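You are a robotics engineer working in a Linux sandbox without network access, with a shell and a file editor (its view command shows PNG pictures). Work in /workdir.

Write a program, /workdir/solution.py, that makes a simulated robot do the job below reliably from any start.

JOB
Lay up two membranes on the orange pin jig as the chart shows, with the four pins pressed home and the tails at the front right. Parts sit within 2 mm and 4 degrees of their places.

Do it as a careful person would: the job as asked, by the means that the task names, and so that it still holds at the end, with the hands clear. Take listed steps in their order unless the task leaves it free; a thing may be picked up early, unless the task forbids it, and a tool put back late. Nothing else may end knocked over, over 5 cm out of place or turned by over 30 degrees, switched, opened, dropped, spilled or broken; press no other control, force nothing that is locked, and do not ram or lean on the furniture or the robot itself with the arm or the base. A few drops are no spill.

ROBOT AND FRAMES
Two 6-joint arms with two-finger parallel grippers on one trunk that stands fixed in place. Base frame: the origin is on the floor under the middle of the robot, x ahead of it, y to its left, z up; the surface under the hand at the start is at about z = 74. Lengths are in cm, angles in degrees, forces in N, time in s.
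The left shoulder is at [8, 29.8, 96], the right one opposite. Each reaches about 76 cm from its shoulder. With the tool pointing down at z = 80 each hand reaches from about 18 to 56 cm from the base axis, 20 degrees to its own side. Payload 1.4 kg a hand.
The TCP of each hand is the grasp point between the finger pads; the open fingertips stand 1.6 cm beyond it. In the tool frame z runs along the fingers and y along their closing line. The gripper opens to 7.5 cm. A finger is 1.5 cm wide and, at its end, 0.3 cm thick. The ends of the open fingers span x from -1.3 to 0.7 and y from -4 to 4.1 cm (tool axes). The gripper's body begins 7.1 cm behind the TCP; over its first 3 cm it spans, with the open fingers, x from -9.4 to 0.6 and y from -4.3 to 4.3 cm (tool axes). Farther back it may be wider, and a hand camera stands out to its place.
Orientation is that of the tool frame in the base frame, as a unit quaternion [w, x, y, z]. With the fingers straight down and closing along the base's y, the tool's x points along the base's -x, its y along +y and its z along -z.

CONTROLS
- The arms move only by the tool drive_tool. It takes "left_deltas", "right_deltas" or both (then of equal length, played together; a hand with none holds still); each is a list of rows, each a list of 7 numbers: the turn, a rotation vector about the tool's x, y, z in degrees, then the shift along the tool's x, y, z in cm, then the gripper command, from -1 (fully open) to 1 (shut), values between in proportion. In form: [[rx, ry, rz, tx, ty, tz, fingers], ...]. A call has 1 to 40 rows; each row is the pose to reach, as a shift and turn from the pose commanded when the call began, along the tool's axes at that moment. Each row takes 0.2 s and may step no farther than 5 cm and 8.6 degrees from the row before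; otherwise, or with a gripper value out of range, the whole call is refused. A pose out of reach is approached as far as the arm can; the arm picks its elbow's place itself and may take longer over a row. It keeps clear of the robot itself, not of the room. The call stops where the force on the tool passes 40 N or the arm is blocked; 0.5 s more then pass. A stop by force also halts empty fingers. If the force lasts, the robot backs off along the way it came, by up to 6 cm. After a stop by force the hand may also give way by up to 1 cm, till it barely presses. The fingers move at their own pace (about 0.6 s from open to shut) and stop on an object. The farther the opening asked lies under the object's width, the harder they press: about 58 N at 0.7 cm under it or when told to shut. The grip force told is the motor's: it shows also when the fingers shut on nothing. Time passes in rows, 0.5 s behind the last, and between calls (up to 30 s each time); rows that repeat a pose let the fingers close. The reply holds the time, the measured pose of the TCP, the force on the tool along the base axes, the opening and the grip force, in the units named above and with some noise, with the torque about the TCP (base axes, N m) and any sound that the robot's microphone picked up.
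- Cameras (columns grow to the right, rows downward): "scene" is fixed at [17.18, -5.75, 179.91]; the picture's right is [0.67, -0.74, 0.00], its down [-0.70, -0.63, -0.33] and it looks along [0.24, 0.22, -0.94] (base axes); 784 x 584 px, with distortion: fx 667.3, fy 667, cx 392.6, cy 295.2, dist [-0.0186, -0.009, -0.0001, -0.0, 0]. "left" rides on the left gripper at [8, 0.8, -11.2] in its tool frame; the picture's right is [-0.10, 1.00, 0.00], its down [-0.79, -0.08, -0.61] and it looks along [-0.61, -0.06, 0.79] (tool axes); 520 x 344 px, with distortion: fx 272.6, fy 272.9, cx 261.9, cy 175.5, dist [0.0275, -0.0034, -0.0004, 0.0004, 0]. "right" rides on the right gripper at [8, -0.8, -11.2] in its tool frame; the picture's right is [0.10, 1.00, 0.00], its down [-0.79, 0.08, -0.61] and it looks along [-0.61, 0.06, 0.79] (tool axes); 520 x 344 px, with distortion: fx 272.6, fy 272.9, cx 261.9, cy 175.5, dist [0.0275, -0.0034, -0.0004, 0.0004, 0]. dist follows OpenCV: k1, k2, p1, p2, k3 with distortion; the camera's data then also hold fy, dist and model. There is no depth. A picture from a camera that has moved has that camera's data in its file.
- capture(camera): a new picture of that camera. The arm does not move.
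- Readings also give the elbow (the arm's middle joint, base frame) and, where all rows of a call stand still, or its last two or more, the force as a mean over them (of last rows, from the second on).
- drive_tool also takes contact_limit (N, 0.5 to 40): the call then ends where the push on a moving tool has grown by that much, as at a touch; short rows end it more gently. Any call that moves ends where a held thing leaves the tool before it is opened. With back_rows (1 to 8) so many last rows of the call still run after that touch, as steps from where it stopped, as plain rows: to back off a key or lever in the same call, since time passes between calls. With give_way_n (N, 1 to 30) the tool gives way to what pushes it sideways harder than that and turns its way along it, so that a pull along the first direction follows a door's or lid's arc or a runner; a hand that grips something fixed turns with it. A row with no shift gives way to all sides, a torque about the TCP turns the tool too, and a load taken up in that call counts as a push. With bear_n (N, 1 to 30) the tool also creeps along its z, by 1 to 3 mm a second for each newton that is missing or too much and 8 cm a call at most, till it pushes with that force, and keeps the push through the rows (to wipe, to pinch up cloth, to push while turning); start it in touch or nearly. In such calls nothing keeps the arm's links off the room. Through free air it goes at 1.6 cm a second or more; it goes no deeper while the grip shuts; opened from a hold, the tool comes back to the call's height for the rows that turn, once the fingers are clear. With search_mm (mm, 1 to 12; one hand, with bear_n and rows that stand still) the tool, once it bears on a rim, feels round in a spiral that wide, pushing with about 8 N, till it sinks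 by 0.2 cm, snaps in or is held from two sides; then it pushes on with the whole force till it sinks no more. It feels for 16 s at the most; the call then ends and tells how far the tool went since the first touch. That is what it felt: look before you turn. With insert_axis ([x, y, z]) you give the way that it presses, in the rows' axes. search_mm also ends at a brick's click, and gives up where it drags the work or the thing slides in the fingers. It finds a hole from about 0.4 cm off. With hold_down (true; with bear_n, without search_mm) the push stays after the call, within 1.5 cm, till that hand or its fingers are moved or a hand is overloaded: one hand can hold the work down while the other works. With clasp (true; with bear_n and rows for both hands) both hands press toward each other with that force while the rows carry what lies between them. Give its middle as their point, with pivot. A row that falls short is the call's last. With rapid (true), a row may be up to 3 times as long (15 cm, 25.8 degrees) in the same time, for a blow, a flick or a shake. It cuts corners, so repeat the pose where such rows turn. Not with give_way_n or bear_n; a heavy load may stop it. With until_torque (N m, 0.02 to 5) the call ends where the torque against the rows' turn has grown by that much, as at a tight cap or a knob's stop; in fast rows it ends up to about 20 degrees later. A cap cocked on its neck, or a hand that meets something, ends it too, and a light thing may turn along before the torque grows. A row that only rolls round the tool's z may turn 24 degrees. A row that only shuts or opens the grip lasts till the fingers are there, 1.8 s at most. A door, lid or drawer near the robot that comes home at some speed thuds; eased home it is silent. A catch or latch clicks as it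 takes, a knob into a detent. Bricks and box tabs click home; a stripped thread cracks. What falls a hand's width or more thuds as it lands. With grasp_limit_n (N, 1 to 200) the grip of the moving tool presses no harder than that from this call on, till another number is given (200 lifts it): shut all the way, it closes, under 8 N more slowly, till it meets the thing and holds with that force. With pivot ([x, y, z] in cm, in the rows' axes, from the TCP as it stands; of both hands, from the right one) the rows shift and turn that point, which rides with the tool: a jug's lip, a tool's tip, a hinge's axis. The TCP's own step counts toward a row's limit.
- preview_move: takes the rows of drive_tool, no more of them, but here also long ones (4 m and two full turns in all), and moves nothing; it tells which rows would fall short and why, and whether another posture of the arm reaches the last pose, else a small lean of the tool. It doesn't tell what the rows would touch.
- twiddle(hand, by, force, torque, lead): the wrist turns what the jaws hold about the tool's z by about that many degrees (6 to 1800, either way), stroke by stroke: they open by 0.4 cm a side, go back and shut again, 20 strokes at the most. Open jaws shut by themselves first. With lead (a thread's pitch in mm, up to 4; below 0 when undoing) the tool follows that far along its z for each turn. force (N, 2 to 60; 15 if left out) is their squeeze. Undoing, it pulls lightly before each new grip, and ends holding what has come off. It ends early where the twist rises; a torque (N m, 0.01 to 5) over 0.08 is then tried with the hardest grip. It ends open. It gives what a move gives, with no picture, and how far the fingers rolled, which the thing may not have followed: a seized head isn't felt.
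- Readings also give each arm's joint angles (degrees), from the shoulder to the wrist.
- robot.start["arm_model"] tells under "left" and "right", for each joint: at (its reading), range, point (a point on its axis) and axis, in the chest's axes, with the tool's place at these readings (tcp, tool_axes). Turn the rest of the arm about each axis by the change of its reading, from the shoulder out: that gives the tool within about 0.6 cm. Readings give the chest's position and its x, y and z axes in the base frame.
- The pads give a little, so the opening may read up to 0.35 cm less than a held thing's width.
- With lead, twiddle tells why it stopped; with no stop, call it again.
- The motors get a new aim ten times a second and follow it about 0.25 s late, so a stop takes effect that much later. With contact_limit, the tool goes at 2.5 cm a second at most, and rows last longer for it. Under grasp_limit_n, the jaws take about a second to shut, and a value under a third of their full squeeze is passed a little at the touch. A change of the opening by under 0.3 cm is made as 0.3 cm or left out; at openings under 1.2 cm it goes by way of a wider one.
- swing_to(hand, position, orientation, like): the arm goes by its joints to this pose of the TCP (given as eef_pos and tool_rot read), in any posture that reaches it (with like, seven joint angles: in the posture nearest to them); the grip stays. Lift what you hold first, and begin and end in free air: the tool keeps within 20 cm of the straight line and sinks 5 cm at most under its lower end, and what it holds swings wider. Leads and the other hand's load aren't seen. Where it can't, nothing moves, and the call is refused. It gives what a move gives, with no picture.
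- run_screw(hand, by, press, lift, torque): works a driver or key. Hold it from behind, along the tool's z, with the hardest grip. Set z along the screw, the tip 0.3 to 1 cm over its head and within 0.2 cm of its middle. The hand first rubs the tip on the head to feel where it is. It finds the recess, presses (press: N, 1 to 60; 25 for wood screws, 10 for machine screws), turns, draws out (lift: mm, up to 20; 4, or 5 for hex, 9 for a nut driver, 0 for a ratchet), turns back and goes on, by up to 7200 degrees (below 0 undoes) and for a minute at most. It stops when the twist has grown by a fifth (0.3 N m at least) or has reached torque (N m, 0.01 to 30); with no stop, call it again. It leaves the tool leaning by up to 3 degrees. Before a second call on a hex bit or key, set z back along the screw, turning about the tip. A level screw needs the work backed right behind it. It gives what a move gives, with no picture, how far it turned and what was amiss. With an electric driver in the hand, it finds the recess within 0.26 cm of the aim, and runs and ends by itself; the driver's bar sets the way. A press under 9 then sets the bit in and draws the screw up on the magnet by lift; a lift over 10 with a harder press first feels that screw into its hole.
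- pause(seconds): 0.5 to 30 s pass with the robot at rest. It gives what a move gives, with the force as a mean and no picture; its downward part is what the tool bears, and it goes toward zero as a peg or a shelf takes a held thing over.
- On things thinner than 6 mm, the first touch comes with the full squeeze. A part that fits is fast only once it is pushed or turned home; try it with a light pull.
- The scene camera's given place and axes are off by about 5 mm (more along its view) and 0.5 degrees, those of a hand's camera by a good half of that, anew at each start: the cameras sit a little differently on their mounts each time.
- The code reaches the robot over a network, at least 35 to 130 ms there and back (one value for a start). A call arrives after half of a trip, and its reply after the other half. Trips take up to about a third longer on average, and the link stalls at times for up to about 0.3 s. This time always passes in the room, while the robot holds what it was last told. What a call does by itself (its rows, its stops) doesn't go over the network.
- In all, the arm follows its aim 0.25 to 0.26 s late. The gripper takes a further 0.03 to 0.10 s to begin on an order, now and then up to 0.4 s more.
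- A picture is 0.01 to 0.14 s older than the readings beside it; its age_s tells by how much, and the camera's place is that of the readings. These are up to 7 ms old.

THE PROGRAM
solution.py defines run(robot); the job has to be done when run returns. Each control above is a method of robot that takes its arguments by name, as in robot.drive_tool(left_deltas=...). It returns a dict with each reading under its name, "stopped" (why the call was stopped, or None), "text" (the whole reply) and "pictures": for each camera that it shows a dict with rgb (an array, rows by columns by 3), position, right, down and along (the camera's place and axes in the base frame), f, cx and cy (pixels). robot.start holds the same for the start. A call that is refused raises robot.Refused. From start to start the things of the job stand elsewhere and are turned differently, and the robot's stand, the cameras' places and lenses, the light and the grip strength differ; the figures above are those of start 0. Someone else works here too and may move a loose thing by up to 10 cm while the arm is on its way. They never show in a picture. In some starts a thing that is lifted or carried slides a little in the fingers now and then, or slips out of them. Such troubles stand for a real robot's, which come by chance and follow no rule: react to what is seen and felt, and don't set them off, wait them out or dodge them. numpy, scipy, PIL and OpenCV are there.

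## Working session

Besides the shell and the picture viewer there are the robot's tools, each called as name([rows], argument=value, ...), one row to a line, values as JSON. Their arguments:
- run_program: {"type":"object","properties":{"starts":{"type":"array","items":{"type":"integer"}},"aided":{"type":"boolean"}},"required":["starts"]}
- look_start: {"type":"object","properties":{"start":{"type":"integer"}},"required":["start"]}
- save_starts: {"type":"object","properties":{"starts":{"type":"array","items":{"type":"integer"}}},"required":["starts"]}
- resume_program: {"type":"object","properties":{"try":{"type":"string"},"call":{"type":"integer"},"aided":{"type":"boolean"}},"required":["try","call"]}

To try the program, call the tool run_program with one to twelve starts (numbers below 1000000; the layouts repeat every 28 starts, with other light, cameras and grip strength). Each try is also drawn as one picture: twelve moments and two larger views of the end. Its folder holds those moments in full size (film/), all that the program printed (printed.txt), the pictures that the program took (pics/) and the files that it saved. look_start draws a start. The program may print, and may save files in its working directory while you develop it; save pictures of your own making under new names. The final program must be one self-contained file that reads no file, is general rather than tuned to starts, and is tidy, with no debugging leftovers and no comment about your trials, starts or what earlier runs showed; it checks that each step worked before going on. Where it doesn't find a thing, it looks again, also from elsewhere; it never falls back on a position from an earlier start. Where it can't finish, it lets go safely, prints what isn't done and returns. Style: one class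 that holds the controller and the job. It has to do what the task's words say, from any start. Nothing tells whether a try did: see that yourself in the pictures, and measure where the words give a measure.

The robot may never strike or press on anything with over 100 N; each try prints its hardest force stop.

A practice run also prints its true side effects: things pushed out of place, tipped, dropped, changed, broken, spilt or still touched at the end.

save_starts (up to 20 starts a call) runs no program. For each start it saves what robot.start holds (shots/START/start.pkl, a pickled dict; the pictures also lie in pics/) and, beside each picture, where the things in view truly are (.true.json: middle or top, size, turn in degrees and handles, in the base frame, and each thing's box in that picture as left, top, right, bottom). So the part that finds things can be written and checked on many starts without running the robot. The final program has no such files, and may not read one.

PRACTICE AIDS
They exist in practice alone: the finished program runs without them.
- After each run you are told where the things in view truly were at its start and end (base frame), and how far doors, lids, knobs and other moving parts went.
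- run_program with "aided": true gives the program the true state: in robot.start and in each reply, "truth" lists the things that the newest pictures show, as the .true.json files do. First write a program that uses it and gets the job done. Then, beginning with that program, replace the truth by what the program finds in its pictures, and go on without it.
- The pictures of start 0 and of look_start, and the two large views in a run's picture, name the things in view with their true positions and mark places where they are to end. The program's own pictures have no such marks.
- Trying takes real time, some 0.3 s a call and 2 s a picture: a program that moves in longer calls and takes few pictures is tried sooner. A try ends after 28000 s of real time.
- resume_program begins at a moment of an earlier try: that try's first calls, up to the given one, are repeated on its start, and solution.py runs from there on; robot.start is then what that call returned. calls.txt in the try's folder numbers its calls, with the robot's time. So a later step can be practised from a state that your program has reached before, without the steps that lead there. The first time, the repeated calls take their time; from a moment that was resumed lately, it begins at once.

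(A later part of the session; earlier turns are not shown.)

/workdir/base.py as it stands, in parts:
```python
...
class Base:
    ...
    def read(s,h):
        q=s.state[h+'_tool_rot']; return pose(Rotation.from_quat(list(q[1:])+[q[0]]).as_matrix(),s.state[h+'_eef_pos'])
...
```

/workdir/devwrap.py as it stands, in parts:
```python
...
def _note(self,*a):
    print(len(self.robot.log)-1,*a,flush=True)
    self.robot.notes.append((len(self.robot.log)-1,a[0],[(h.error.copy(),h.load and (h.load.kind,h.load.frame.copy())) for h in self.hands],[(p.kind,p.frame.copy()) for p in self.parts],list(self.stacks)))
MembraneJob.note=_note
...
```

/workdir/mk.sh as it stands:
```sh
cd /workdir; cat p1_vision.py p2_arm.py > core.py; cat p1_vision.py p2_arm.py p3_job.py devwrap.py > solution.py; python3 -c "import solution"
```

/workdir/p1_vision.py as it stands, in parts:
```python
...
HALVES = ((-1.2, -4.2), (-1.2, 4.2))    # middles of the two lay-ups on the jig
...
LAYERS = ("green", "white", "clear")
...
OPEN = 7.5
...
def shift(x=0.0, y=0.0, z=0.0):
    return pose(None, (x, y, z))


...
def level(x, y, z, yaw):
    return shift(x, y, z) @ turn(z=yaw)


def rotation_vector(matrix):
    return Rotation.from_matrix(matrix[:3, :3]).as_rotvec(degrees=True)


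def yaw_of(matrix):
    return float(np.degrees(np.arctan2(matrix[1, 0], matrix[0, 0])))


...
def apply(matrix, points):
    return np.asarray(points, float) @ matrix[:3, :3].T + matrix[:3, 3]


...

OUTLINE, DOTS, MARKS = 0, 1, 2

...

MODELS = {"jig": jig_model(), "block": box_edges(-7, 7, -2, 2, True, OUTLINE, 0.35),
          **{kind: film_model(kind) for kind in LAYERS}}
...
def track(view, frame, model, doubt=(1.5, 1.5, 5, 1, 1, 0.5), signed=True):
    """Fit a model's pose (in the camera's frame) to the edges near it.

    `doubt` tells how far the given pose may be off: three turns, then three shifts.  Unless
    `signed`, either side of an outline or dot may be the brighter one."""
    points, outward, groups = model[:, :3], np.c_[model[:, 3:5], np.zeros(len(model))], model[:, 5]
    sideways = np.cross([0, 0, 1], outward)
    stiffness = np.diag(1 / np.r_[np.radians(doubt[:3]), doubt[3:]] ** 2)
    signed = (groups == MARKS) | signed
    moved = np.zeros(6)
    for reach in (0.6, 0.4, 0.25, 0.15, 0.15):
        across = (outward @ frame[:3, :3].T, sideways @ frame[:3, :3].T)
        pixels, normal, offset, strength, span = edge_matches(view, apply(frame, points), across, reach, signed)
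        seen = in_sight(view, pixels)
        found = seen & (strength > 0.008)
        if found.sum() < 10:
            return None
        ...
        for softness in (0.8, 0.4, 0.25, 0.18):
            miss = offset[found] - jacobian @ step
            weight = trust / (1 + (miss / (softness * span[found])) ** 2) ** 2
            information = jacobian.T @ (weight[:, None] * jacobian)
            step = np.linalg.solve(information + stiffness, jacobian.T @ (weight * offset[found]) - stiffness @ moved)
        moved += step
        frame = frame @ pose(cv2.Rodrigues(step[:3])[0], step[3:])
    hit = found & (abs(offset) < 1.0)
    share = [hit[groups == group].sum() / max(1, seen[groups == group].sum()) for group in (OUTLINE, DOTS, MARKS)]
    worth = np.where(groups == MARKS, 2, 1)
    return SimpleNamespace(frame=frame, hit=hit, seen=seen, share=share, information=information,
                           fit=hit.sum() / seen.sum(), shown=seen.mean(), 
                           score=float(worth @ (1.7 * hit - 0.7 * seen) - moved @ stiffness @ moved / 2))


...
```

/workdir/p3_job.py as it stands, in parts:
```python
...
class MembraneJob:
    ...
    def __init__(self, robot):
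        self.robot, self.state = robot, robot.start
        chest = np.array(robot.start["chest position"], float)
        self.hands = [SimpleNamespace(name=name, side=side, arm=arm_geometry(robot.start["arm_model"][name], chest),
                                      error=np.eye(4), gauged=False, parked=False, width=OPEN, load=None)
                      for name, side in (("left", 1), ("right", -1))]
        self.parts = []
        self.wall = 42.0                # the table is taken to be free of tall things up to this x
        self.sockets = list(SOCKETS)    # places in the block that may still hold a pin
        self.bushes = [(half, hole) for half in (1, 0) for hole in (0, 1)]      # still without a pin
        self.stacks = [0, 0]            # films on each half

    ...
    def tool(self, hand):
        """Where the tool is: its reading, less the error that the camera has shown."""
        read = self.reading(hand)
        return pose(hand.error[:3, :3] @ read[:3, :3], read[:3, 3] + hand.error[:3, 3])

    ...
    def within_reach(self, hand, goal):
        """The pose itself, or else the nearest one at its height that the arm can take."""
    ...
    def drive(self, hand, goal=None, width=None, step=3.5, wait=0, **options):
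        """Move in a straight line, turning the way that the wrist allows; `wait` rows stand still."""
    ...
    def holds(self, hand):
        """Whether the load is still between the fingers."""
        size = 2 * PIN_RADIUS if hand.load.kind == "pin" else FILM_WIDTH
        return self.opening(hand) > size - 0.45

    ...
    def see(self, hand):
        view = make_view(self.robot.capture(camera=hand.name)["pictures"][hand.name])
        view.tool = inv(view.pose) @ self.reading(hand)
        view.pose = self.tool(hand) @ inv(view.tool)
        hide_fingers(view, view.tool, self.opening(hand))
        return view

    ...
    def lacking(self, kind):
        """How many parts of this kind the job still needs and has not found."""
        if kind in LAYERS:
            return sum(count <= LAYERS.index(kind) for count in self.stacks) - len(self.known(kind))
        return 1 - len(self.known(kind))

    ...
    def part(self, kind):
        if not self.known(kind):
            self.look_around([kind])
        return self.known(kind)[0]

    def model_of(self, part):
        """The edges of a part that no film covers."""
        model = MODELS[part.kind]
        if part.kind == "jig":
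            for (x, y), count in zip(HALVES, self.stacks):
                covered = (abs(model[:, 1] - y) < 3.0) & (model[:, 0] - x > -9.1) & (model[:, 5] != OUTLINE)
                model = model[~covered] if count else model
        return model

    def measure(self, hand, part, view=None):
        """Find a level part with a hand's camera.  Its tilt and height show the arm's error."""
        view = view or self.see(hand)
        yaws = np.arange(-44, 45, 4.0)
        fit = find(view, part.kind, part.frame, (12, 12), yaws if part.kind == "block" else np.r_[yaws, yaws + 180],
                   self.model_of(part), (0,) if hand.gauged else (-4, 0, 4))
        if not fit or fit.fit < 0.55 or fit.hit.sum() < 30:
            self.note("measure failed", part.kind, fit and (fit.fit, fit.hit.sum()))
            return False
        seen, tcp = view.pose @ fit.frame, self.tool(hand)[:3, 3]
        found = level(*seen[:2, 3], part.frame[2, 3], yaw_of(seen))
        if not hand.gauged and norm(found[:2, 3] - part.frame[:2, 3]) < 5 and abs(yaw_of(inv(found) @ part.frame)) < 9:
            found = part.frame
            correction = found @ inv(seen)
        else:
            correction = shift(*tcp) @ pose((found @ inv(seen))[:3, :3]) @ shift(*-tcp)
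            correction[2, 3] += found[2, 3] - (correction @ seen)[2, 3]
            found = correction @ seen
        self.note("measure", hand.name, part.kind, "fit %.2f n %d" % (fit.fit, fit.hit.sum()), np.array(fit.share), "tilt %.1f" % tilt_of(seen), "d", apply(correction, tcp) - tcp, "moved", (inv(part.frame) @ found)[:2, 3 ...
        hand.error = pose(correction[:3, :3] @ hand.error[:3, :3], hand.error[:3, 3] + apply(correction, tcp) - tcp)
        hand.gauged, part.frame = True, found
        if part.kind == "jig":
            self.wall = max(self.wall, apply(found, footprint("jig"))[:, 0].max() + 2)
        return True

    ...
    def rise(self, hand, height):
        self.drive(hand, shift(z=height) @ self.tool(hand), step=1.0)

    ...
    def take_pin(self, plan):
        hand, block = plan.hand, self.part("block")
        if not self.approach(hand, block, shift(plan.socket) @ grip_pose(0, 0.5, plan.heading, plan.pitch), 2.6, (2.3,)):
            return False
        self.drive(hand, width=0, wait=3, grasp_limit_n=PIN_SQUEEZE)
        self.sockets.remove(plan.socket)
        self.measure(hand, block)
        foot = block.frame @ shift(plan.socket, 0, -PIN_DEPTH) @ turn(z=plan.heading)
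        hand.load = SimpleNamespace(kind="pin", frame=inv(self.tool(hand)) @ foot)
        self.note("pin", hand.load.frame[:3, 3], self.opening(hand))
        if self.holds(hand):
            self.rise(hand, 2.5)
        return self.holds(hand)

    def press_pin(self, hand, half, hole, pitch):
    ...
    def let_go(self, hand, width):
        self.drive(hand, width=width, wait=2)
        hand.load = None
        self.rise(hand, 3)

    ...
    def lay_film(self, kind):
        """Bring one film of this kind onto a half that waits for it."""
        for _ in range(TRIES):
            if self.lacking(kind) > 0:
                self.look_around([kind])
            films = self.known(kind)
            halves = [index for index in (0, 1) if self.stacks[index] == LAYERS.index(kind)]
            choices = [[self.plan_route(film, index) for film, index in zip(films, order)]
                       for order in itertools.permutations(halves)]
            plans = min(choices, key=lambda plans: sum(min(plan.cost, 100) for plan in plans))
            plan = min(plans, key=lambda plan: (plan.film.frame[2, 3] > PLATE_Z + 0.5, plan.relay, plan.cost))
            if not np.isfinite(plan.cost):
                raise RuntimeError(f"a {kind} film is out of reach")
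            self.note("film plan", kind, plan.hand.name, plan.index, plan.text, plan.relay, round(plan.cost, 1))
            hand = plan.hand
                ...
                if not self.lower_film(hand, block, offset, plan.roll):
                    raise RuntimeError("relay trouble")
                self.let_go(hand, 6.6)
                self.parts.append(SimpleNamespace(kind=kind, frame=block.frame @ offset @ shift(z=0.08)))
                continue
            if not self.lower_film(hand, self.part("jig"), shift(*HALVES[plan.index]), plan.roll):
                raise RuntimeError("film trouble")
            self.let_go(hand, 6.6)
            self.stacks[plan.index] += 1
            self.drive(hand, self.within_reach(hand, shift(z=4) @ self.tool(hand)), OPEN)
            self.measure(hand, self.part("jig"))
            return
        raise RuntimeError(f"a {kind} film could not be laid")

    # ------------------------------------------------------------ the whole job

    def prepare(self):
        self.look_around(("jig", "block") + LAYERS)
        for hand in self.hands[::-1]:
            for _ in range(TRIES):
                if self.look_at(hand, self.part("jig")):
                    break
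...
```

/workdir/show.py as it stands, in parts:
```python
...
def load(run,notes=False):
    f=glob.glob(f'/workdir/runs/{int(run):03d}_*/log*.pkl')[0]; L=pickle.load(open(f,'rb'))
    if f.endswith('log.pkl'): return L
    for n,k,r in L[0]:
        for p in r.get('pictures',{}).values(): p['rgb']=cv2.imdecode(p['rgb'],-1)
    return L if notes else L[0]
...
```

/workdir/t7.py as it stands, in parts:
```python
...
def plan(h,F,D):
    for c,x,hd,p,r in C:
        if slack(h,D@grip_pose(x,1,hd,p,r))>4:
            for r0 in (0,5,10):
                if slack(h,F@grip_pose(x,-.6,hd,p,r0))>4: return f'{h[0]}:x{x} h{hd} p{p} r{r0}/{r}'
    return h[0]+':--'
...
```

View /workdir/runs/017_start8/film.png

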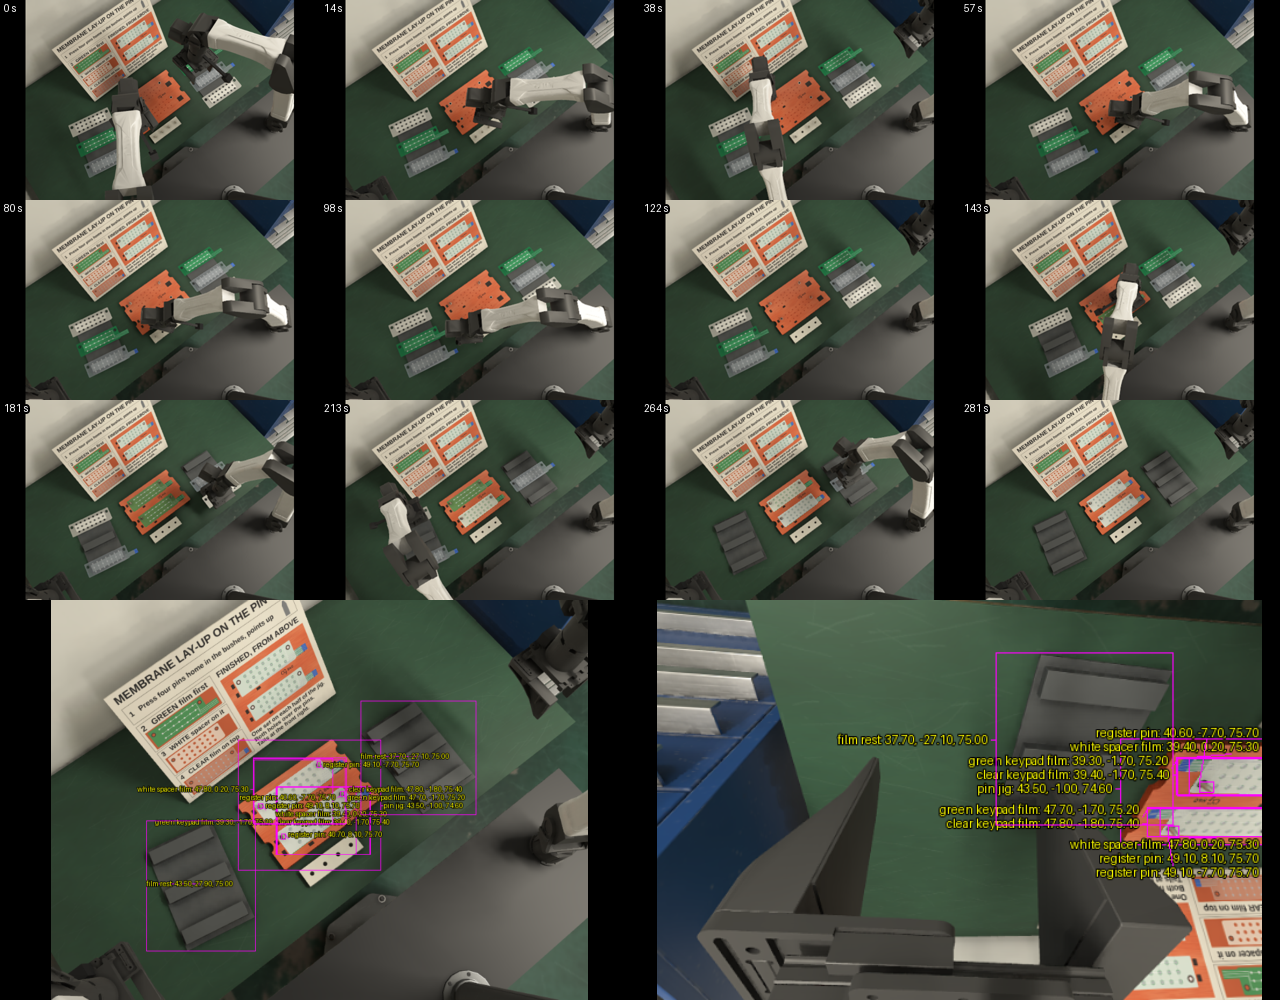

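```bash
cd /workdir; cat runs/017_*/out.txt | tail -n +78 | cut -c1-150; ls runs/017_start8
```

```text
124 load green fit 0.98 [1.   0.98 1.  ] [ 0.02 -0.02 -0.  ] [ 0.02  0.2  -0.05]
124 measure left jig fit 1.00 n 169 [1. 1. 1.] tilt 0.1 d [ 0.    0.   -0.08] moved [0.07 0.02] 0.0
124 holes [-0.12 -0.2   2.41 -0.12 -0.13  2.32]
126 load green fit 0.98 [0.98 0.98 1.  ] [0.01 0.03 0.01] [-0.1  -0.03  0.03]
126 measure left jig fit 0.99 n 170 [1.  1.  0.8] tilt 0.1 d [0. 0. 0.] moved [-0.02 -0.01] -0.0
126 holes [-0.08 -0.04  2.52 -0.08 -0.04  2.59]
128 load green fit 0.96 [1.   0.95 0.94] [ 0.   -0.03 -0.05] [ 0.22 -0.09 -0.02]
128 measure left jig fit 0.99 n 163 [1.   1.   0.93] tilt 0.2 d [0.   0.   0.14] moved [ 0.18 -0.15] -0.2
128 holes [0.04 0.05 1.27 0.04 0.06 1.38]
130 load green fit 0.93 [0.98 0.94 0.75] [0.03 0.   0.1 ] [ 0.26 -0.05  0.02]
130 measure left jig fit 0.99 n 157 [1.   1.   0.88] tilt 0.1 d [ 0.    0.   -0.07] moved [0.01 0.01] 0.1
130 holes [0.06 0.07 0.76 0.06 0.07 0.84]
134 measure left jig fit 0.99 n 198 [1.   1.   0.86] tilt 0.0 d [ 0.    0.   -0.14] moved [-0.13 -0.02] -0.1
134 film plan green right 1 (0, 180, 10, 0) False 1.0
138 measure right green fit 1.00 n 168 [1. 1. 1.] tilt 1.5 d [0.   0.   0.06] moved [0.86 0.4 ] -0.2
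140 measure right green fit 1.00 n 200 [1. 1. 1.] tilt 0.3 d [0.   0.   0.03] moved [ 0.07 -0.01] -0.0
142 measure right green fit 1.00 n 203 [1. 1. 1.] tilt 0.1 d [ 0.    0.   -0.02] moved [-0.15 -0.01] 0.2
144 load green fit 1.00 [1. 1. 1.] [-0.02  0.    0.04] [0.04 0.08 0.06]
150 load green fit 0.99 [0.98 1.   1.  ] [-0.   -0.01 -0.  ] [-0.21  0.04 -0.07]
150 measure right jig fit 1.00 n 56 [1. 0. 1.] tilt 2.0 d [ 0.    0.   -0.29] moved [0.04 0.62] -0.2
150 holes [ 0.01 -0.57  6.85 -0.   -0.63  7.43]
152 load green fit 0.99 [0.98 1.   1.  ] [-0.02 -0.02 -0.03] [ 0.13 -0.02  0.06]
152 measure right jig fit 1.00 n 47 [1. 0. 1.] tilt 0.4 d [0.   0.   0.07] moved [0.01 0.03] -0.1
152 holes [ 0.04 -0.    2.82  0.04  0.01  2.92]
154 load green fit 0.97 [0.98 1.   0.75] [0.03 0.03 0.  ] [-0.04 -0.11 -0.05]
154 measure right jig fit 0.96 n 53 [1.  0.  0.8] tilt 0.4 d [ 0.    0.   -0.06] moved [ 0.   -0.03] -0.1
154 holes [-0.03 -0.02  0.93 -0.03  0.02  0.97]
158 measure right jig fit 0.97 n 111 [1.   0.   0.93] tilt 0.2 d [-0.   -0.   -0.11] moved [-0.02  0.05] 0.1
158 film plan white right 0 (0, 180, 0, 0) False 0.0
161 measure right white fit 1.00 n 178 [1. 1. 1.] tilt 1.5 d [ 0.   -0.    0.35] moved [0.66 0.33] -0.2
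163 measure right white fit 1.00 n 200 [1. 1. 1.] tilt 0.1 d [0.   0.   0.06] moved [ 0.01 -0.09] -0.0
165 measure right white fit 1.00 n 202 [1. 1. 1.] tilt 0.1 d [ 0.  0. -0.] moved [-0.05 -0.04] 0.1
167 load white fit 1.00 [1. 1. 1.] [-0.    0.06  0.01] [0.53 0.08 0.03]
171 load white fit 0.97 [0.95 0.98 1.  ] [ 0.02 -0.01  0.  ] [ 0.1  -0.07 -0.03]
171 measure right jig fit 0.75 n 33 [0.89 0.   0.5 ] tilt 0.4 d [0.   0.   0.35] moved [ 1.03 -0.04] -0.7
171 holes [-1.06  0.11  7.77 -1.06  0.25  7.77]
173 load white fit 0.90 [0.98 0.87 1.  ] [ 0.01  0.02 -0.05] [ 0.25 -0.1   0.02]
173 measure right jig fit 0.97 n 39 [0.97 0.   0.  ] tilt 1.5 d [ 0.   -0.   -0.46] moved [ 0.88 -0.17] 0.7
173 holes [-0.75  0.25  2.09 -0.76 -0.01  2.65]
175 load white fit 0.94 [1.  0.9 1. ] [ 0.01 -0.01  0.04] [-0.11  0.02 -0.05]
175 measure right jig fit 0.91 n 41 [1.   0.   0.43] tilt 0.2 d [ 0.    0.   -0.15] moved [-3.54  0.04] 0.1
175 holes [3.7  0.1  2.21 3.7  0.01 2.34]
177 load white fit 0.96 [1.   0.94 1.  ] [-0.06 -0.   -0.  ] [-0.    0.02  0.07]
177 measure right jig fit 0.98 n 42 [0.97 0.   1.  ] tilt 0.7 d [ 0.    0.   -0.04] moved [ 1.3  -0.17] 0.2
177 holes [-1.49  0.21  2.92 -1.5   0.35  2.79]
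179 load white fit 0.95 [1.   0.93 1.  ] [0.06 0.02 0.01] [-0.14  0.02 -0.02]
179 measure right jig fit 1.00 n 39 [1. 0. 0.] tilt 0.1 d [ 0.    0.   -0.08] moved [-0.12  0.24] -0.3
179 holes [ 0.29 -0.36  2.38  0.29 -0.42  2.44]
181 load white fit 0.93 [1.  0.9 1. ] [ 0.01 -0.03 -0.02] [ 0.03 -0.09 -0.03]
181 measure right jig fit 1.00 n 41 [1. 0. 0.] tilt 0.0 d [-0.    0.    0.05] moved [ 0.12 -0.03] 0.0
181 holes [-0.23  0.14  3.01 -0.23  0.15  2.92]
183 load white fit 0.96 [1.   0.94 1.  ] [-0.01  0.    0.02] [ 0.21  0.17 -0.05]
183 measure right jig fit 1.00 n 39 [1. 0. 0.] tilt 0.0 d [0.   0.   0.01] moved [ 0.23 -0.  ] -0.0
183 holes [-0.22 -0.11  2.63 -0.22 -0.1   2.64]
185 load white fit 0.95 [1.   0.94 0.94] [ 0.    0.01 -0.02] [ 0.1  -0.05 -0.02]
185 measure right jig fit 1.00 n 44 [1. 0. 0.] tilt 0.4 d [0.  0.  0.1] moved [ 0.06 -0.05] 0.1
185 holes [-0.11  0.07  1.25 -0.11 -0.    1.28]
189 measure right jig fit 0.95 n 102 [1.   0.   0.85] tilt 0.2 d [ 0.    0.   -0.13] moved [0.03 0.02] 0.0
189 film plan white left 1 (0, 0, 10, 0) False 1.0
193 measure left white fit 1.00 n 172 [1. 1. 1.] tilt 1.7 d [ 0.  -0.   0.3] moved [-0.7  -0.11] 0.4
195 measure left white fit 1.00 n 200 [1. 1. 1.] tilt 0.6 d [0.   0.   0.03] moved [-0.03  0.01] 0.0
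197 measure left white fit 1.00 n 202 [1. 1. 1.] tilt 0.2 d [0.   0.   0.04] moved [ 0.08 -0.  ] -0.1
199 load white fit 0.99 [1.   0.99 1.  ] [0.   0.02 0.04] [ 0.18  0.   -0.02]
205 load white fit 0.95 [0.89 0.96 1.  ] [ 0.06  0.04 -0.44] [ 0.57 -0.91 -0.05]
205 measure left jig fit 0.77 n 43 [0.72 0.   1.  ] tilt 1.1 d [ 0.    0.   -0.72] moved [0.22 0.03] -1.1
205 holes [-0.48 -0.17  6.1  -0.49  0.36  6.24]
207 load white fit 0.96 [1.   0.94 1.  ] [-0.07 -0.05 -0.14] [-0.12  0.23  0.08]
207 measure left jig fit 1.00 n 58 [1. 0. 1.] tilt 1.3 d [0.   0.   0.34] moved [-0.12 -0.23] 1.0
207 holes [0.08 0.29 3.34 0.08 0.03 2.88]
209 load white fit 0.96 [0.94 0.97 1.  ] [ 0.03 -0.    0.05] [-0.07 -0.08 -0.08]
209 measure left jig fit 1.00 n 64 [1. 0. 1.] tilt 0.1 d [ 0.    0.   -0.07] moved [-0.17  0.14] 0.3
209 holes [ 0.22 -0.14  2.35  0.22 -0.37  2.25]
211 load white fit 0.95 [0.92 0.95 1.  ] [ 0.   -0.04 -0.03] [ 0.07 -0.04 -0.  ]
211 measure left jig fit 1.00 n 56 [1. 0. 1.] tilt 0.4 d [0.   0.   0.05] moved [-0.03  0.03] 0.1
211 holes [ 0.07 -0.06  2.74  0.07 -0.11  2.79]
213 load white fit 0.96 [0.94 0.99 0.75] [-0.01  0.02  0.02] [-0.18  0.56  0.16]
213 measure left jig fit 1.00 n 62 [1. 0. 1.] tilt 0.3 d [0.   0.   0.06] moved [ 0.03 -0.06] -0.1
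213 holes [0.03 0.04 0.96 0.03 0.05 0.79]
215 load white fit 0.88 [0.92 0.89 0.75] [-0.01  0.    0.01] [ 0.15 -0.09 -0.07]
215 measure left jig fit 1.00 n 61 [1. 0. 1.] tilt 0.1 d [-0.    0.   -0.06] moved [ 0.02 -0.  ] -0.0
215 holes [-0.02  0.01  0.43 -0.02  0.01  0.4 ]
219 measure left jig fit 1.00 n 95 [1. 0. 1.] tilt 0.3 d [-0.    0.    0.01] moved [-0.06  0.09] -0.2
219 film plan clear left 0 (0, 0, 0, 0) False 0.0
222 measure left clear fit 1.00 n 190 [1. 1. 1.] tilt 1.9 d [0.   0.   0.42] moved [-0.62 -0.08] 0.2
224 measure left clear fit 0.88 n 187 [1.  0.8 1. ] tilt 0.6 d [0.   0.   0.03] moved [-0.08 -0.11] 0.2
226 measure left clear fit 0.83 n 168 [0.98 0.73 1.  ] tilt 0.2 d [0.   0.   0.08] moved [0.09 0.  ] -0.2
228 load clear fit 0.92 [1.   0.88 1.  ] [-0.06  0.02  0.06] [ 1.1  -0.07  0.1 ]
232 load clear fit 0.83 [0.83 0.81 1.  ] [ 0.05  0.02 -0.01] [-1.09 -0.12  0.1 ]
232 measure left jig fit 0.88 n 36 [1.  0.  0.5] tilt 1.0 d [0.   0.   0.52] moved [0.22 0.2 ] 1.1
232 holes [-0.07  0.19  7.95 -0.07 -0.25  7.97]
234 load clear fit 0.85 [1.   0.8  0.88] [-0.02 -0.01 -0.05] [ 0.54 -2.25 -0.02]
234 measure left jig fit 0.70 n 38 [0.68 0.   0.8 ] tilt 3.5 d [0.   0.   0.22] moved [-0.09 -0.44] -0.3
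234 holes [-0.01  0.15  2.72 -0.02  0.29  3.07]
236 load clear fit 0.92 [0.94 0.91 1.  ] [ 0.01  0.03 -0.07] [-0.3  -5.53  0.08]
236 measure left jig fit 0.78 n 40 [0.76 0.   0.85] tilt 0.7 d [ 0.   0.  -0.1] moved [ 0.2  -0.09] -0.7
236 holes [-0.1  -0.1   1.65 -0.16  0.24  2.96]
238 load clear fit 0.88 [0.91 0.87 1.  ] [-0.   -0.04  0.03] [ 0.25 -0.34 -0.13]
238 measure left jig fit 0.81 n 43 [0.76 0.   1.  ] tilt 0.6 d [0.   0.   0.16] moved [-0.19 -0.21] -0.5
238 holes [0.12 0.11 2.99 0.12 0.23 3.02]
240 load clear fit 0.83 [0.97 0.78 1.  ] [-0.01  0.05  0.03] [-1.36 -0.07  0.03]
240 measure left jig fit 0.84 n 43 [0.8 0.  1. ] tilt 0.5 d [ 0.   -0.   -0.04] moved [-0.05 -0.01] -0.5
240 holes [ 0.13 -0.08  2.78  0.13  0.05  2.57]
242 load clear fit 0.93 [1.  0.9 1. ] [ 0.03 -0.02 -0.01] [ 0.91 -0.09  0.08]
242 measure left jig fit 1.00 n 57 [1. 0. 1.] tilt 4.0 d [ 0.    0.   -0.91] moved [-0.18  0.22] 1.1
242 holes [ 0.    0.04  1.06  0.   -0.17  1.1 ]
246 measure left jig fit 1.00 n 99 [1. 0. 1.] tilt 0.2 d [ 0.    0.   -0.32] moved [-0.04 -0.01] -0.0
246 film plan clear right 1 (0, 180, 10, 0) False 1.0
249 measure right clear fit 0.99 n 165 [1.   0.98 1.  ] tilt 2.1 d [0.   0.   0.26] moved [0.78 0.48] -0.0
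251 measure right clear fit 0.99 n 197 [1.   0.98 1.  ] tilt 0.3 d [0.   0.   0.08] moved [ 0.13 -0.09] -0.2
253 measure right clear fit 0.97 n 195 [1.   0.94 1.  ] tilt 0.1 d [0.   0.   0.02] moved [ 0.08 -0.02] -0.1
255 load clear fit 0.94 [1.   0.91 1.  ] [-0.07  0.01  0.07] [0.03 0.06 0.17]
260 load clear fit 0.93 [1.  0.9 1. ] [-0.02  0.01  0.02] [ 0.04 -0.07 -0.04]
260 measure right jig fit 0.95 n 54 [1.  0.  0.7] tilt 1.7 d [ 0.   -0.   -0.34] moved [0.09 0.54] -0.3
260 holes [-0.16 -0.53  6.78 -0.17 -0.51  7.29]
262 load clear fit 0.90 [1.   0.86 1.  ] [ 0.03 -0.03 -0.03] [ 0.14 -0.09 -0.03]
262 measure right jig fit 0.96 n 49 [0.95 0.   1.  ] tilt 0.3 d [0.   0.   0.02] moved [ 0.15 -0.01] -0.4
262 holes [ 0.03 -0.03  2.7   0.02  0.07  2.97]
264 load clear fit 0.84 [0.96 0.81 0.75] [-0.02 -0.01 -0.03] [-0.48  0.57 -0.06]
264 measure right jig fit 0.95 n 52 [1.  0.  0.7] tilt 0.3 d [ 0.    0.   -0.11] moved [-0.04 -0.01] 0.1
264 holes [-0.03 -0.05  0.75 -0.03 -0.02  0.55]
268 measure right jig fit 0.95 n 107 [1.   0.   0.86] tilt 0.3 d [0.   0.   0.07] moved [0.01 0.07] 0.1
cpu 26
calls.txt
film
film.png
log2.pkl
out.txt
pics
printed.txt
solution.py
```

```bash
cd /workdir; python3 show.py 17 3 1.0 134 171 175 189 232 236 242 246 268
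```

```text
(no output)
```

View /workdir/pics/a.png

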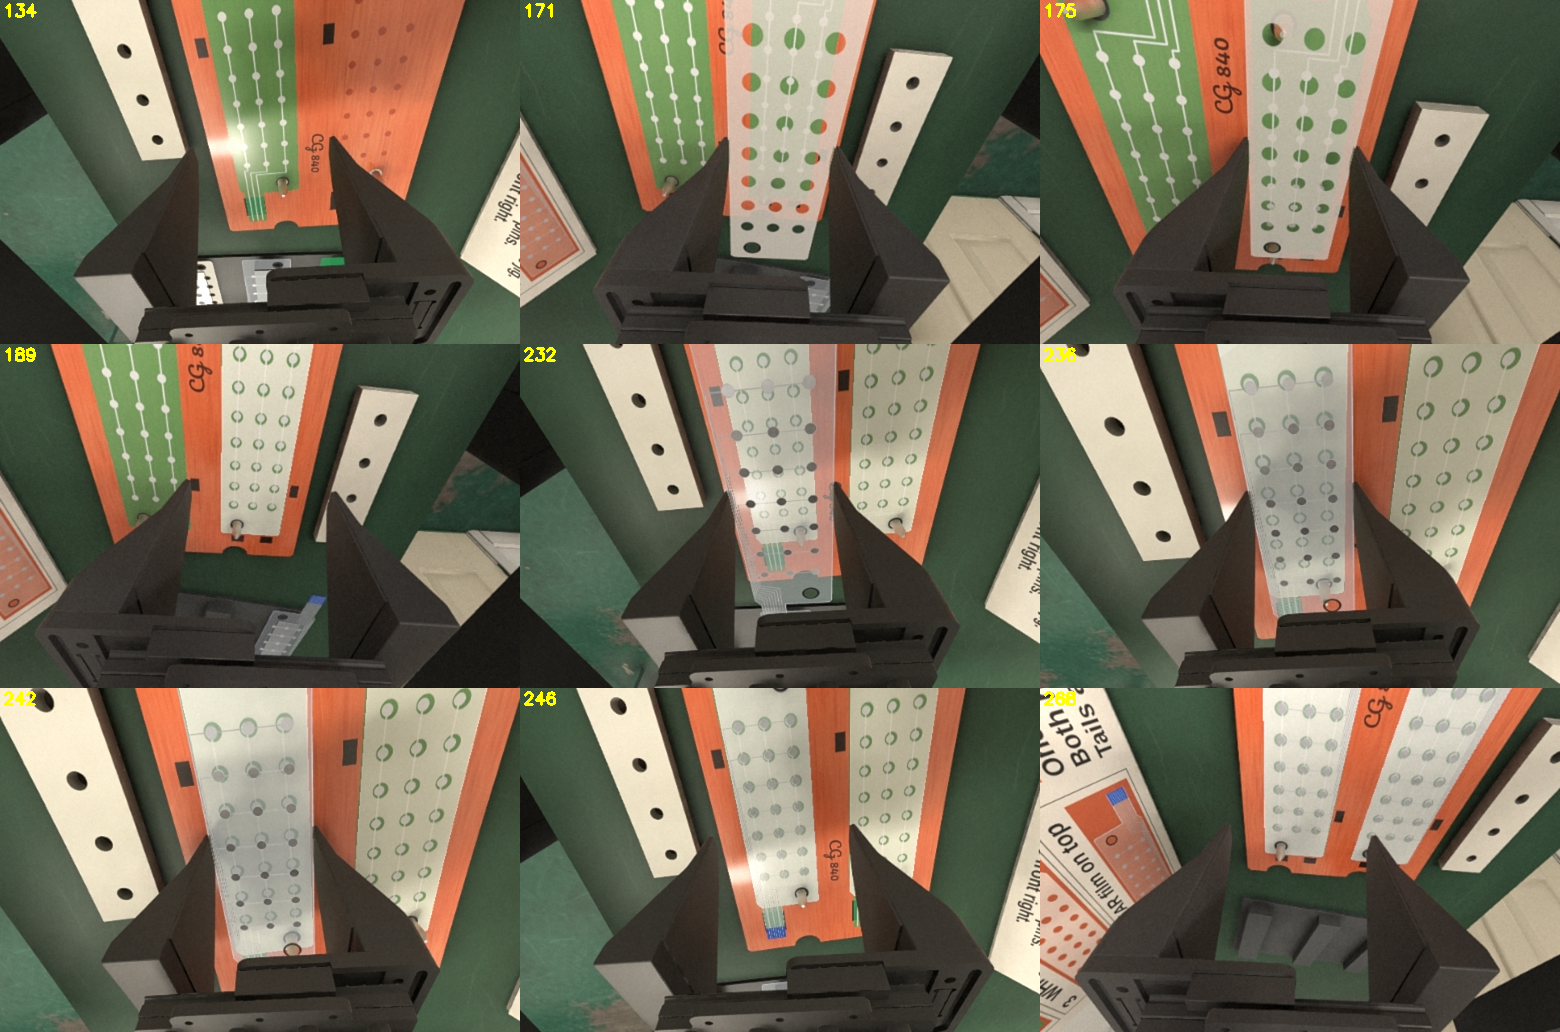

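look_start(start=2)

```text
t: 0.0
left_eef_pos: [31.94, 9.9, 95.72]
left_tool_rot: [0.002, 0.003, 1.0, -0.001]
left_force: [-0.6, -0.2, 0.0]
left_wrist_torque: [0.04, 0.01, -0.03]
left_width: 7.5
left_gripper_force: 0.1
left_joint angles: [33.6, 20.2, 0.0, 85.8, 73.8, 90.0, 33.2]
left_elbow: [15.3, 23.89, 120.8]
right_eef_pos: [34.36, -19.21, 95.76]
right_tool_rot: [-0.003, -0.002, 1.0, 0.002]
right_force: [-0.2, -0.1, -0.9]
right_wrist_torque: [0.01, -0.02, 0.02]
right_width: 7.5
right_gripper_force: 0.1
right_joint angles: [18.2, 16.4, 0.0, 90.9, 73.0, 89.7, 17.9]
right_elbow: [14.99, -27.08, 121.31]
chest position: [-0.01, -0.02, 96.0]
chest axes: [[1.0, -0.0004, 0.0], [0.0004, 1.0, 0.0], [0.0, 0.0, 1.0]]
pictures: runs/018_start2/pics/000_scene.png, runs/018_start2/pics/000_right.png, runs/018_start2/pics/000_left.png
```

```bash
cd /workdir; python3 - <<'E'
import json
for s in (2,25):
    T={}
    for c in ['scene','left','right']:
        for t in json.load(open(f'shots/{s}/pics/000_{c}.true.json'))['things']: T[(t['name'],tuple(t['centre']))]=t
    for t in T.values(): print(s,t['name'],t['centre'],t['yaw'],t.get('size'))
print(t)
import cv2,numpy as np
a=[cv2.imread(f'shots/{s}/pics/000_scene.png') for s in (2,25)]
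cv2.imwrite('pics/a.png',np.hstack(a))
E
```

```text
2 pin jig [52.9, 2.2, 74.6] 103.0 [26.0, 17.6, 1.2]
2 clear keypad film [37.5, 29.6, 76.0] -83.0 [21.8, 5.6, 0.1]
2 green keypad film [46.4, 30.6, 76.0] -83.0 [21.8, 5.6, 0.1]
2 white spacer film [55.2, 33.6, 76.0] -83.0 [18.0, 5.6, 0.1]
2 white spacer film [33.4, -27.0, 76.0] -83.0 [18.0, 5.6, 0.1]
2 clear keypad film [42.6, -27.8, 76.0] -83.0 [21.8, 5.6, 0.1]
2 green keypad film [51.5, -26.7, 76.0] -83.0 [21.8, 5.6, 0.1]
2 register pin [32.2, 10.4, 75.7] -82.0 [0.8, 0.8, 3.0]
2 register pin [32.7, 7.1, 75.7] -82.0 [0.8, 0.8, 3.0]
2 register pin [33.2, 3.7, 75.7] -82.0 [0.8, 0.8, 3.0]
2 register pin [36.8, -9.1, 75.5] -173.0 [0.8, 0.8, 3.0]
2 pin block [32.9, 5.4, 74.6] -82.0 [14.0, 4.0, 1.2]
2 film rest [42.3, -25.9, 75.0] -83.0 [15.0, 23.0, 2.0]
2 film rest [46.2, 32.5, 75.0] -83.0 [15.0, 23.0, 2.0]
25 pin jig [47.1, 5.0, 74.6] 92.0 [26.0, 17.6, 1.2]
25 clear keypad film [34.7, 33.6, 76.0] -89.0 [21.8, 5.6, 0.1]
25 green keypad film [43.7, 33.7, 76.0] -89.0 [21.8, 5.6, 0.1]
25 white spacer film [52.7, 35.7, 76.0] -89.0 [18.0, 5.6, 0.1]
25 white spacer film [35.6, -22.4, 76.0] -82.0 [18.0, 5.6, 0.1]
25 clear keypad film [44.8, -23.0, 76.0] -82.0 [21.8, 5.6, 0.1]
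25 green keypad film [53.7, -21.7, 76.0] -82.0 [21.8, 5.6, 0.1]
25 register pin [34.0, 9.5, 75.5] -38.0 [0.8, 0.8, 3.0]
25 register pin [33.2, 0.4, 75.7] -86.0 [0.8, 0.8, 3.0]
25 register pin [33.4, -3.0, 75.7] -86.0 [0.8, 0.8, 3.0]
25 register pin [33.7, -6.4, 75.7] -86.0 [0.8, 0.8, 3.0]
25 pin block [33.3, -1.3, 74.6] -86.0 [14.0, 4.0, 1.2]
25 film rest [44.6, -21.1, 75.0] -82.0 [15.0, 23.0, 2.0]
25 film rest [43.7, 35.6, 75.0] -89.0 [15.0, 23.0, 2.0]
{'name': 'film rest', 'centre': [43.7, 35.6, 75.0], 'size': [15.0, 23.0, 2.0], 'yaw': -89.0, 'tilt': 0, 'foot_top_z': [74.0, 76.0], 'box': [445, 123, 529, 223]}
```

View /workdir/pics/a.png

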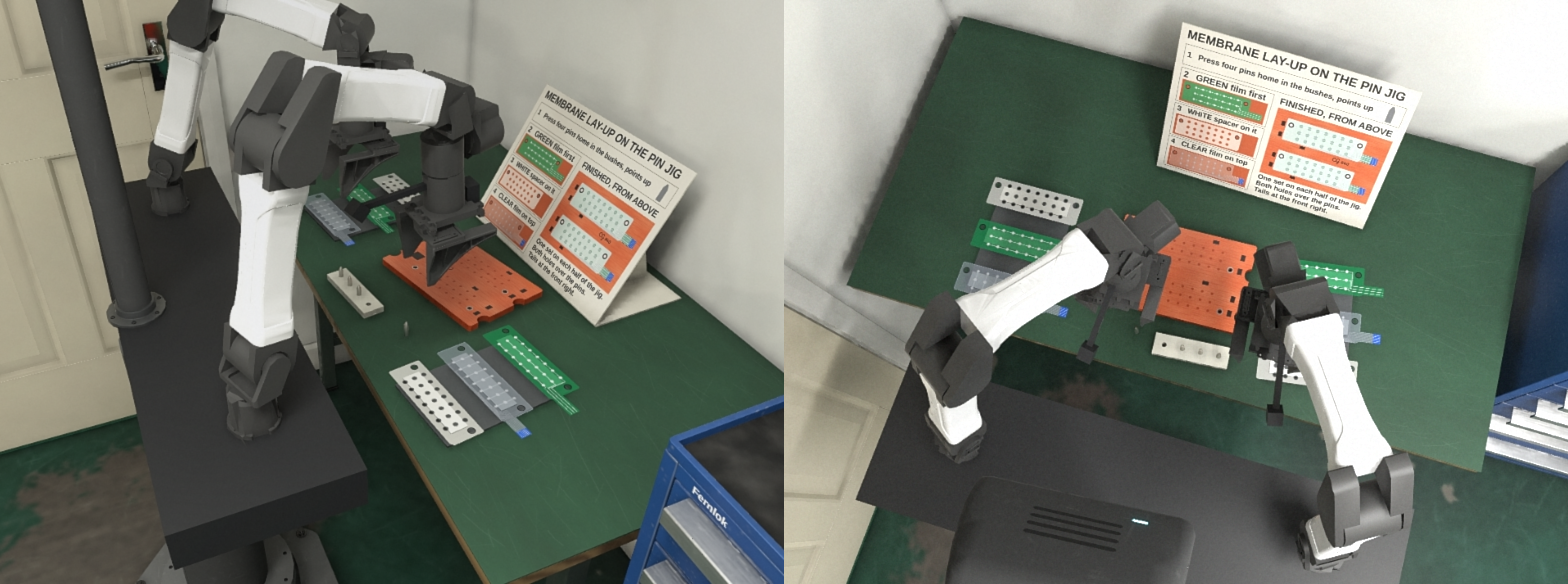

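View /workdir/runs/018_start2/pics/000_scene.png

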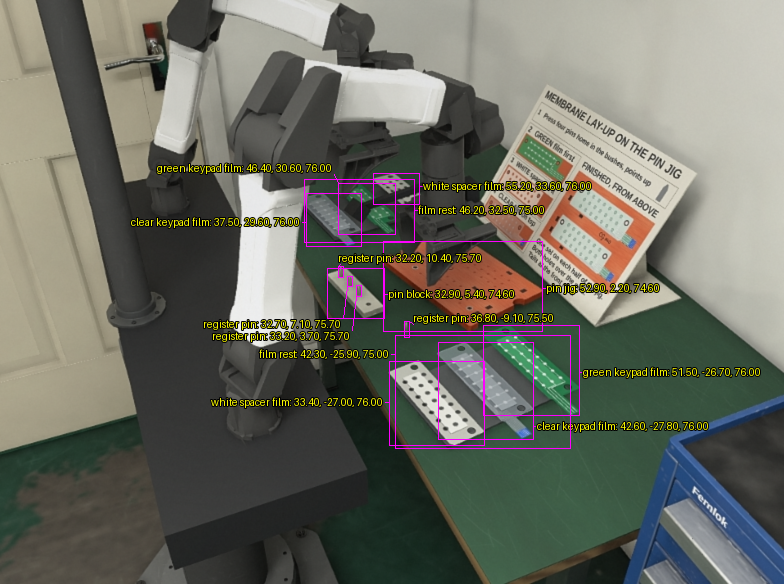

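```bash
cd /workdir; python3 - <<'E'
s=open('p1_vision.py').read()
s=s.replace("OUTLINE, DOTS, MARKS = 0, 1, 2","OUTLINE, DOTS, MARKS, LAID = 0, 1, 2, 3")
s=s.replace("signed = (groups == MARKS) | signed","signed = (groups == MARKS) | (signed & (groups != LAID))")
s=s.replace("for group in (OUTLINE, DOTS, MARKS)]","for group in (OUTLINE, DOTS, MARKS, LAID)]")
s=s.replace('''MODELS = {"jig"''','''def laid_edges(kind, frame):
    """The outline and dots of a film that lies at `frame` on the jig."""
    model = MODELS[kind][(MODELS[kind][:, 5] != MARKS) & (MODELS[kind][:, 0] < 9.1)]
    return np.c_[apply(frame, model[:, :3]), model[:, 3:5] @ frame[:2, :2].T, np.full(len(model), LAID)]


MODELS = {"jig"''')
open('p1_vision.py','w').write(s)
s=open('p3_job.py').read()
s=s.replace("self.stacks = [0, 0]            # films on each half","self.stacks = [[], []]          # the poses of the films on each half, in the jig's frame")
s=s.replace("sum(count <= LAYERS.index(kind) for count in self.stacks)","sum(len(stack) <= LAYERS.index(kind) for stack in self.stacks)")
old=s[s.index('        """The edges of a part that no film covers."""'):s.index("    def measure(self")]
new='''        """The edges of a part; on the jig, those of the laid films take the place of what they cover."""
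        model = MODELS[part.kind]
        for (x, y), stack in zip(HALVES, self.stacks if part.kind == "jig" else ()):
            if stack:
                covered = (abs(model[:, 1] - y) < 3.0) & (model[:, 0] - x > -9.1) & (model[:, 5] != OUTLINE)
                top = min(len(stack), 2) - 1
                model = np.vstack([model[~covered], laid_edges(LAYERS[top], stack[top])])
        return model

'''
s=s.replace(old,new)
s=s.replace("if self.stacks[index] == LAYERS.index(kind)]","if len(self.stacks[index]) == LAYERS.index(kind)]")
old=s[s.index("            self.stacks[plan.index] += 1\n"):s.index('        raise RuntimeError(f"a {kind} film could not be laid")')]
new='''            self.drive(hand, self.within_reach(hand, shift(z=4) @ self.tool(hand)), OPEN)
            view, jig = self.see(hand), self.part("jig")
            place = shift(*HALVES[plan.index], 0.08 * (LAYERS.index(kind) + 1))
            self.stacks[plan.index].append(place)
            self.measure(hand, jig, view)
            view.pose = self.tool(hand) @ inv(view.tool)
            fit = track(view, inv(view.pose) @ jig.frame @ place, MODELS[kind], (3, 5, 2, 0.5, 0.5, 0.7), signed=False)
            found = inv(jig.frame) @ view.pose @ fit.frame
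            self.note("laid", kind, "fit %.2f" % fit.fit, np.array(fit.share), (inv(place) @ found)[:3, 3], rotation_vector(found))
            self.stacks[plan.index][-1] = level(*found[:2, 3], place[2, 3], yaw_of(found))
            return
'''
s=s.replace(old,new)
s=s.replace('''        if self.holds(hand):
            self.rise(hand, 2.5)
        return self.holds(hand)
''','''        if not self.holds(hand):
            self.let_go(hand, 2.6)
            return False
        self.rise(hand, 2.5)
        return True
''')
open('p3_job.py','w').write(s)
s=open('devwrap.py').read()
s=s.replace("list(self.stacks)","[list(x) for x in self.stacks]")
open('devwrap.py','w').write(s)
E
sh mk.sh
```

```text
(no output)
```

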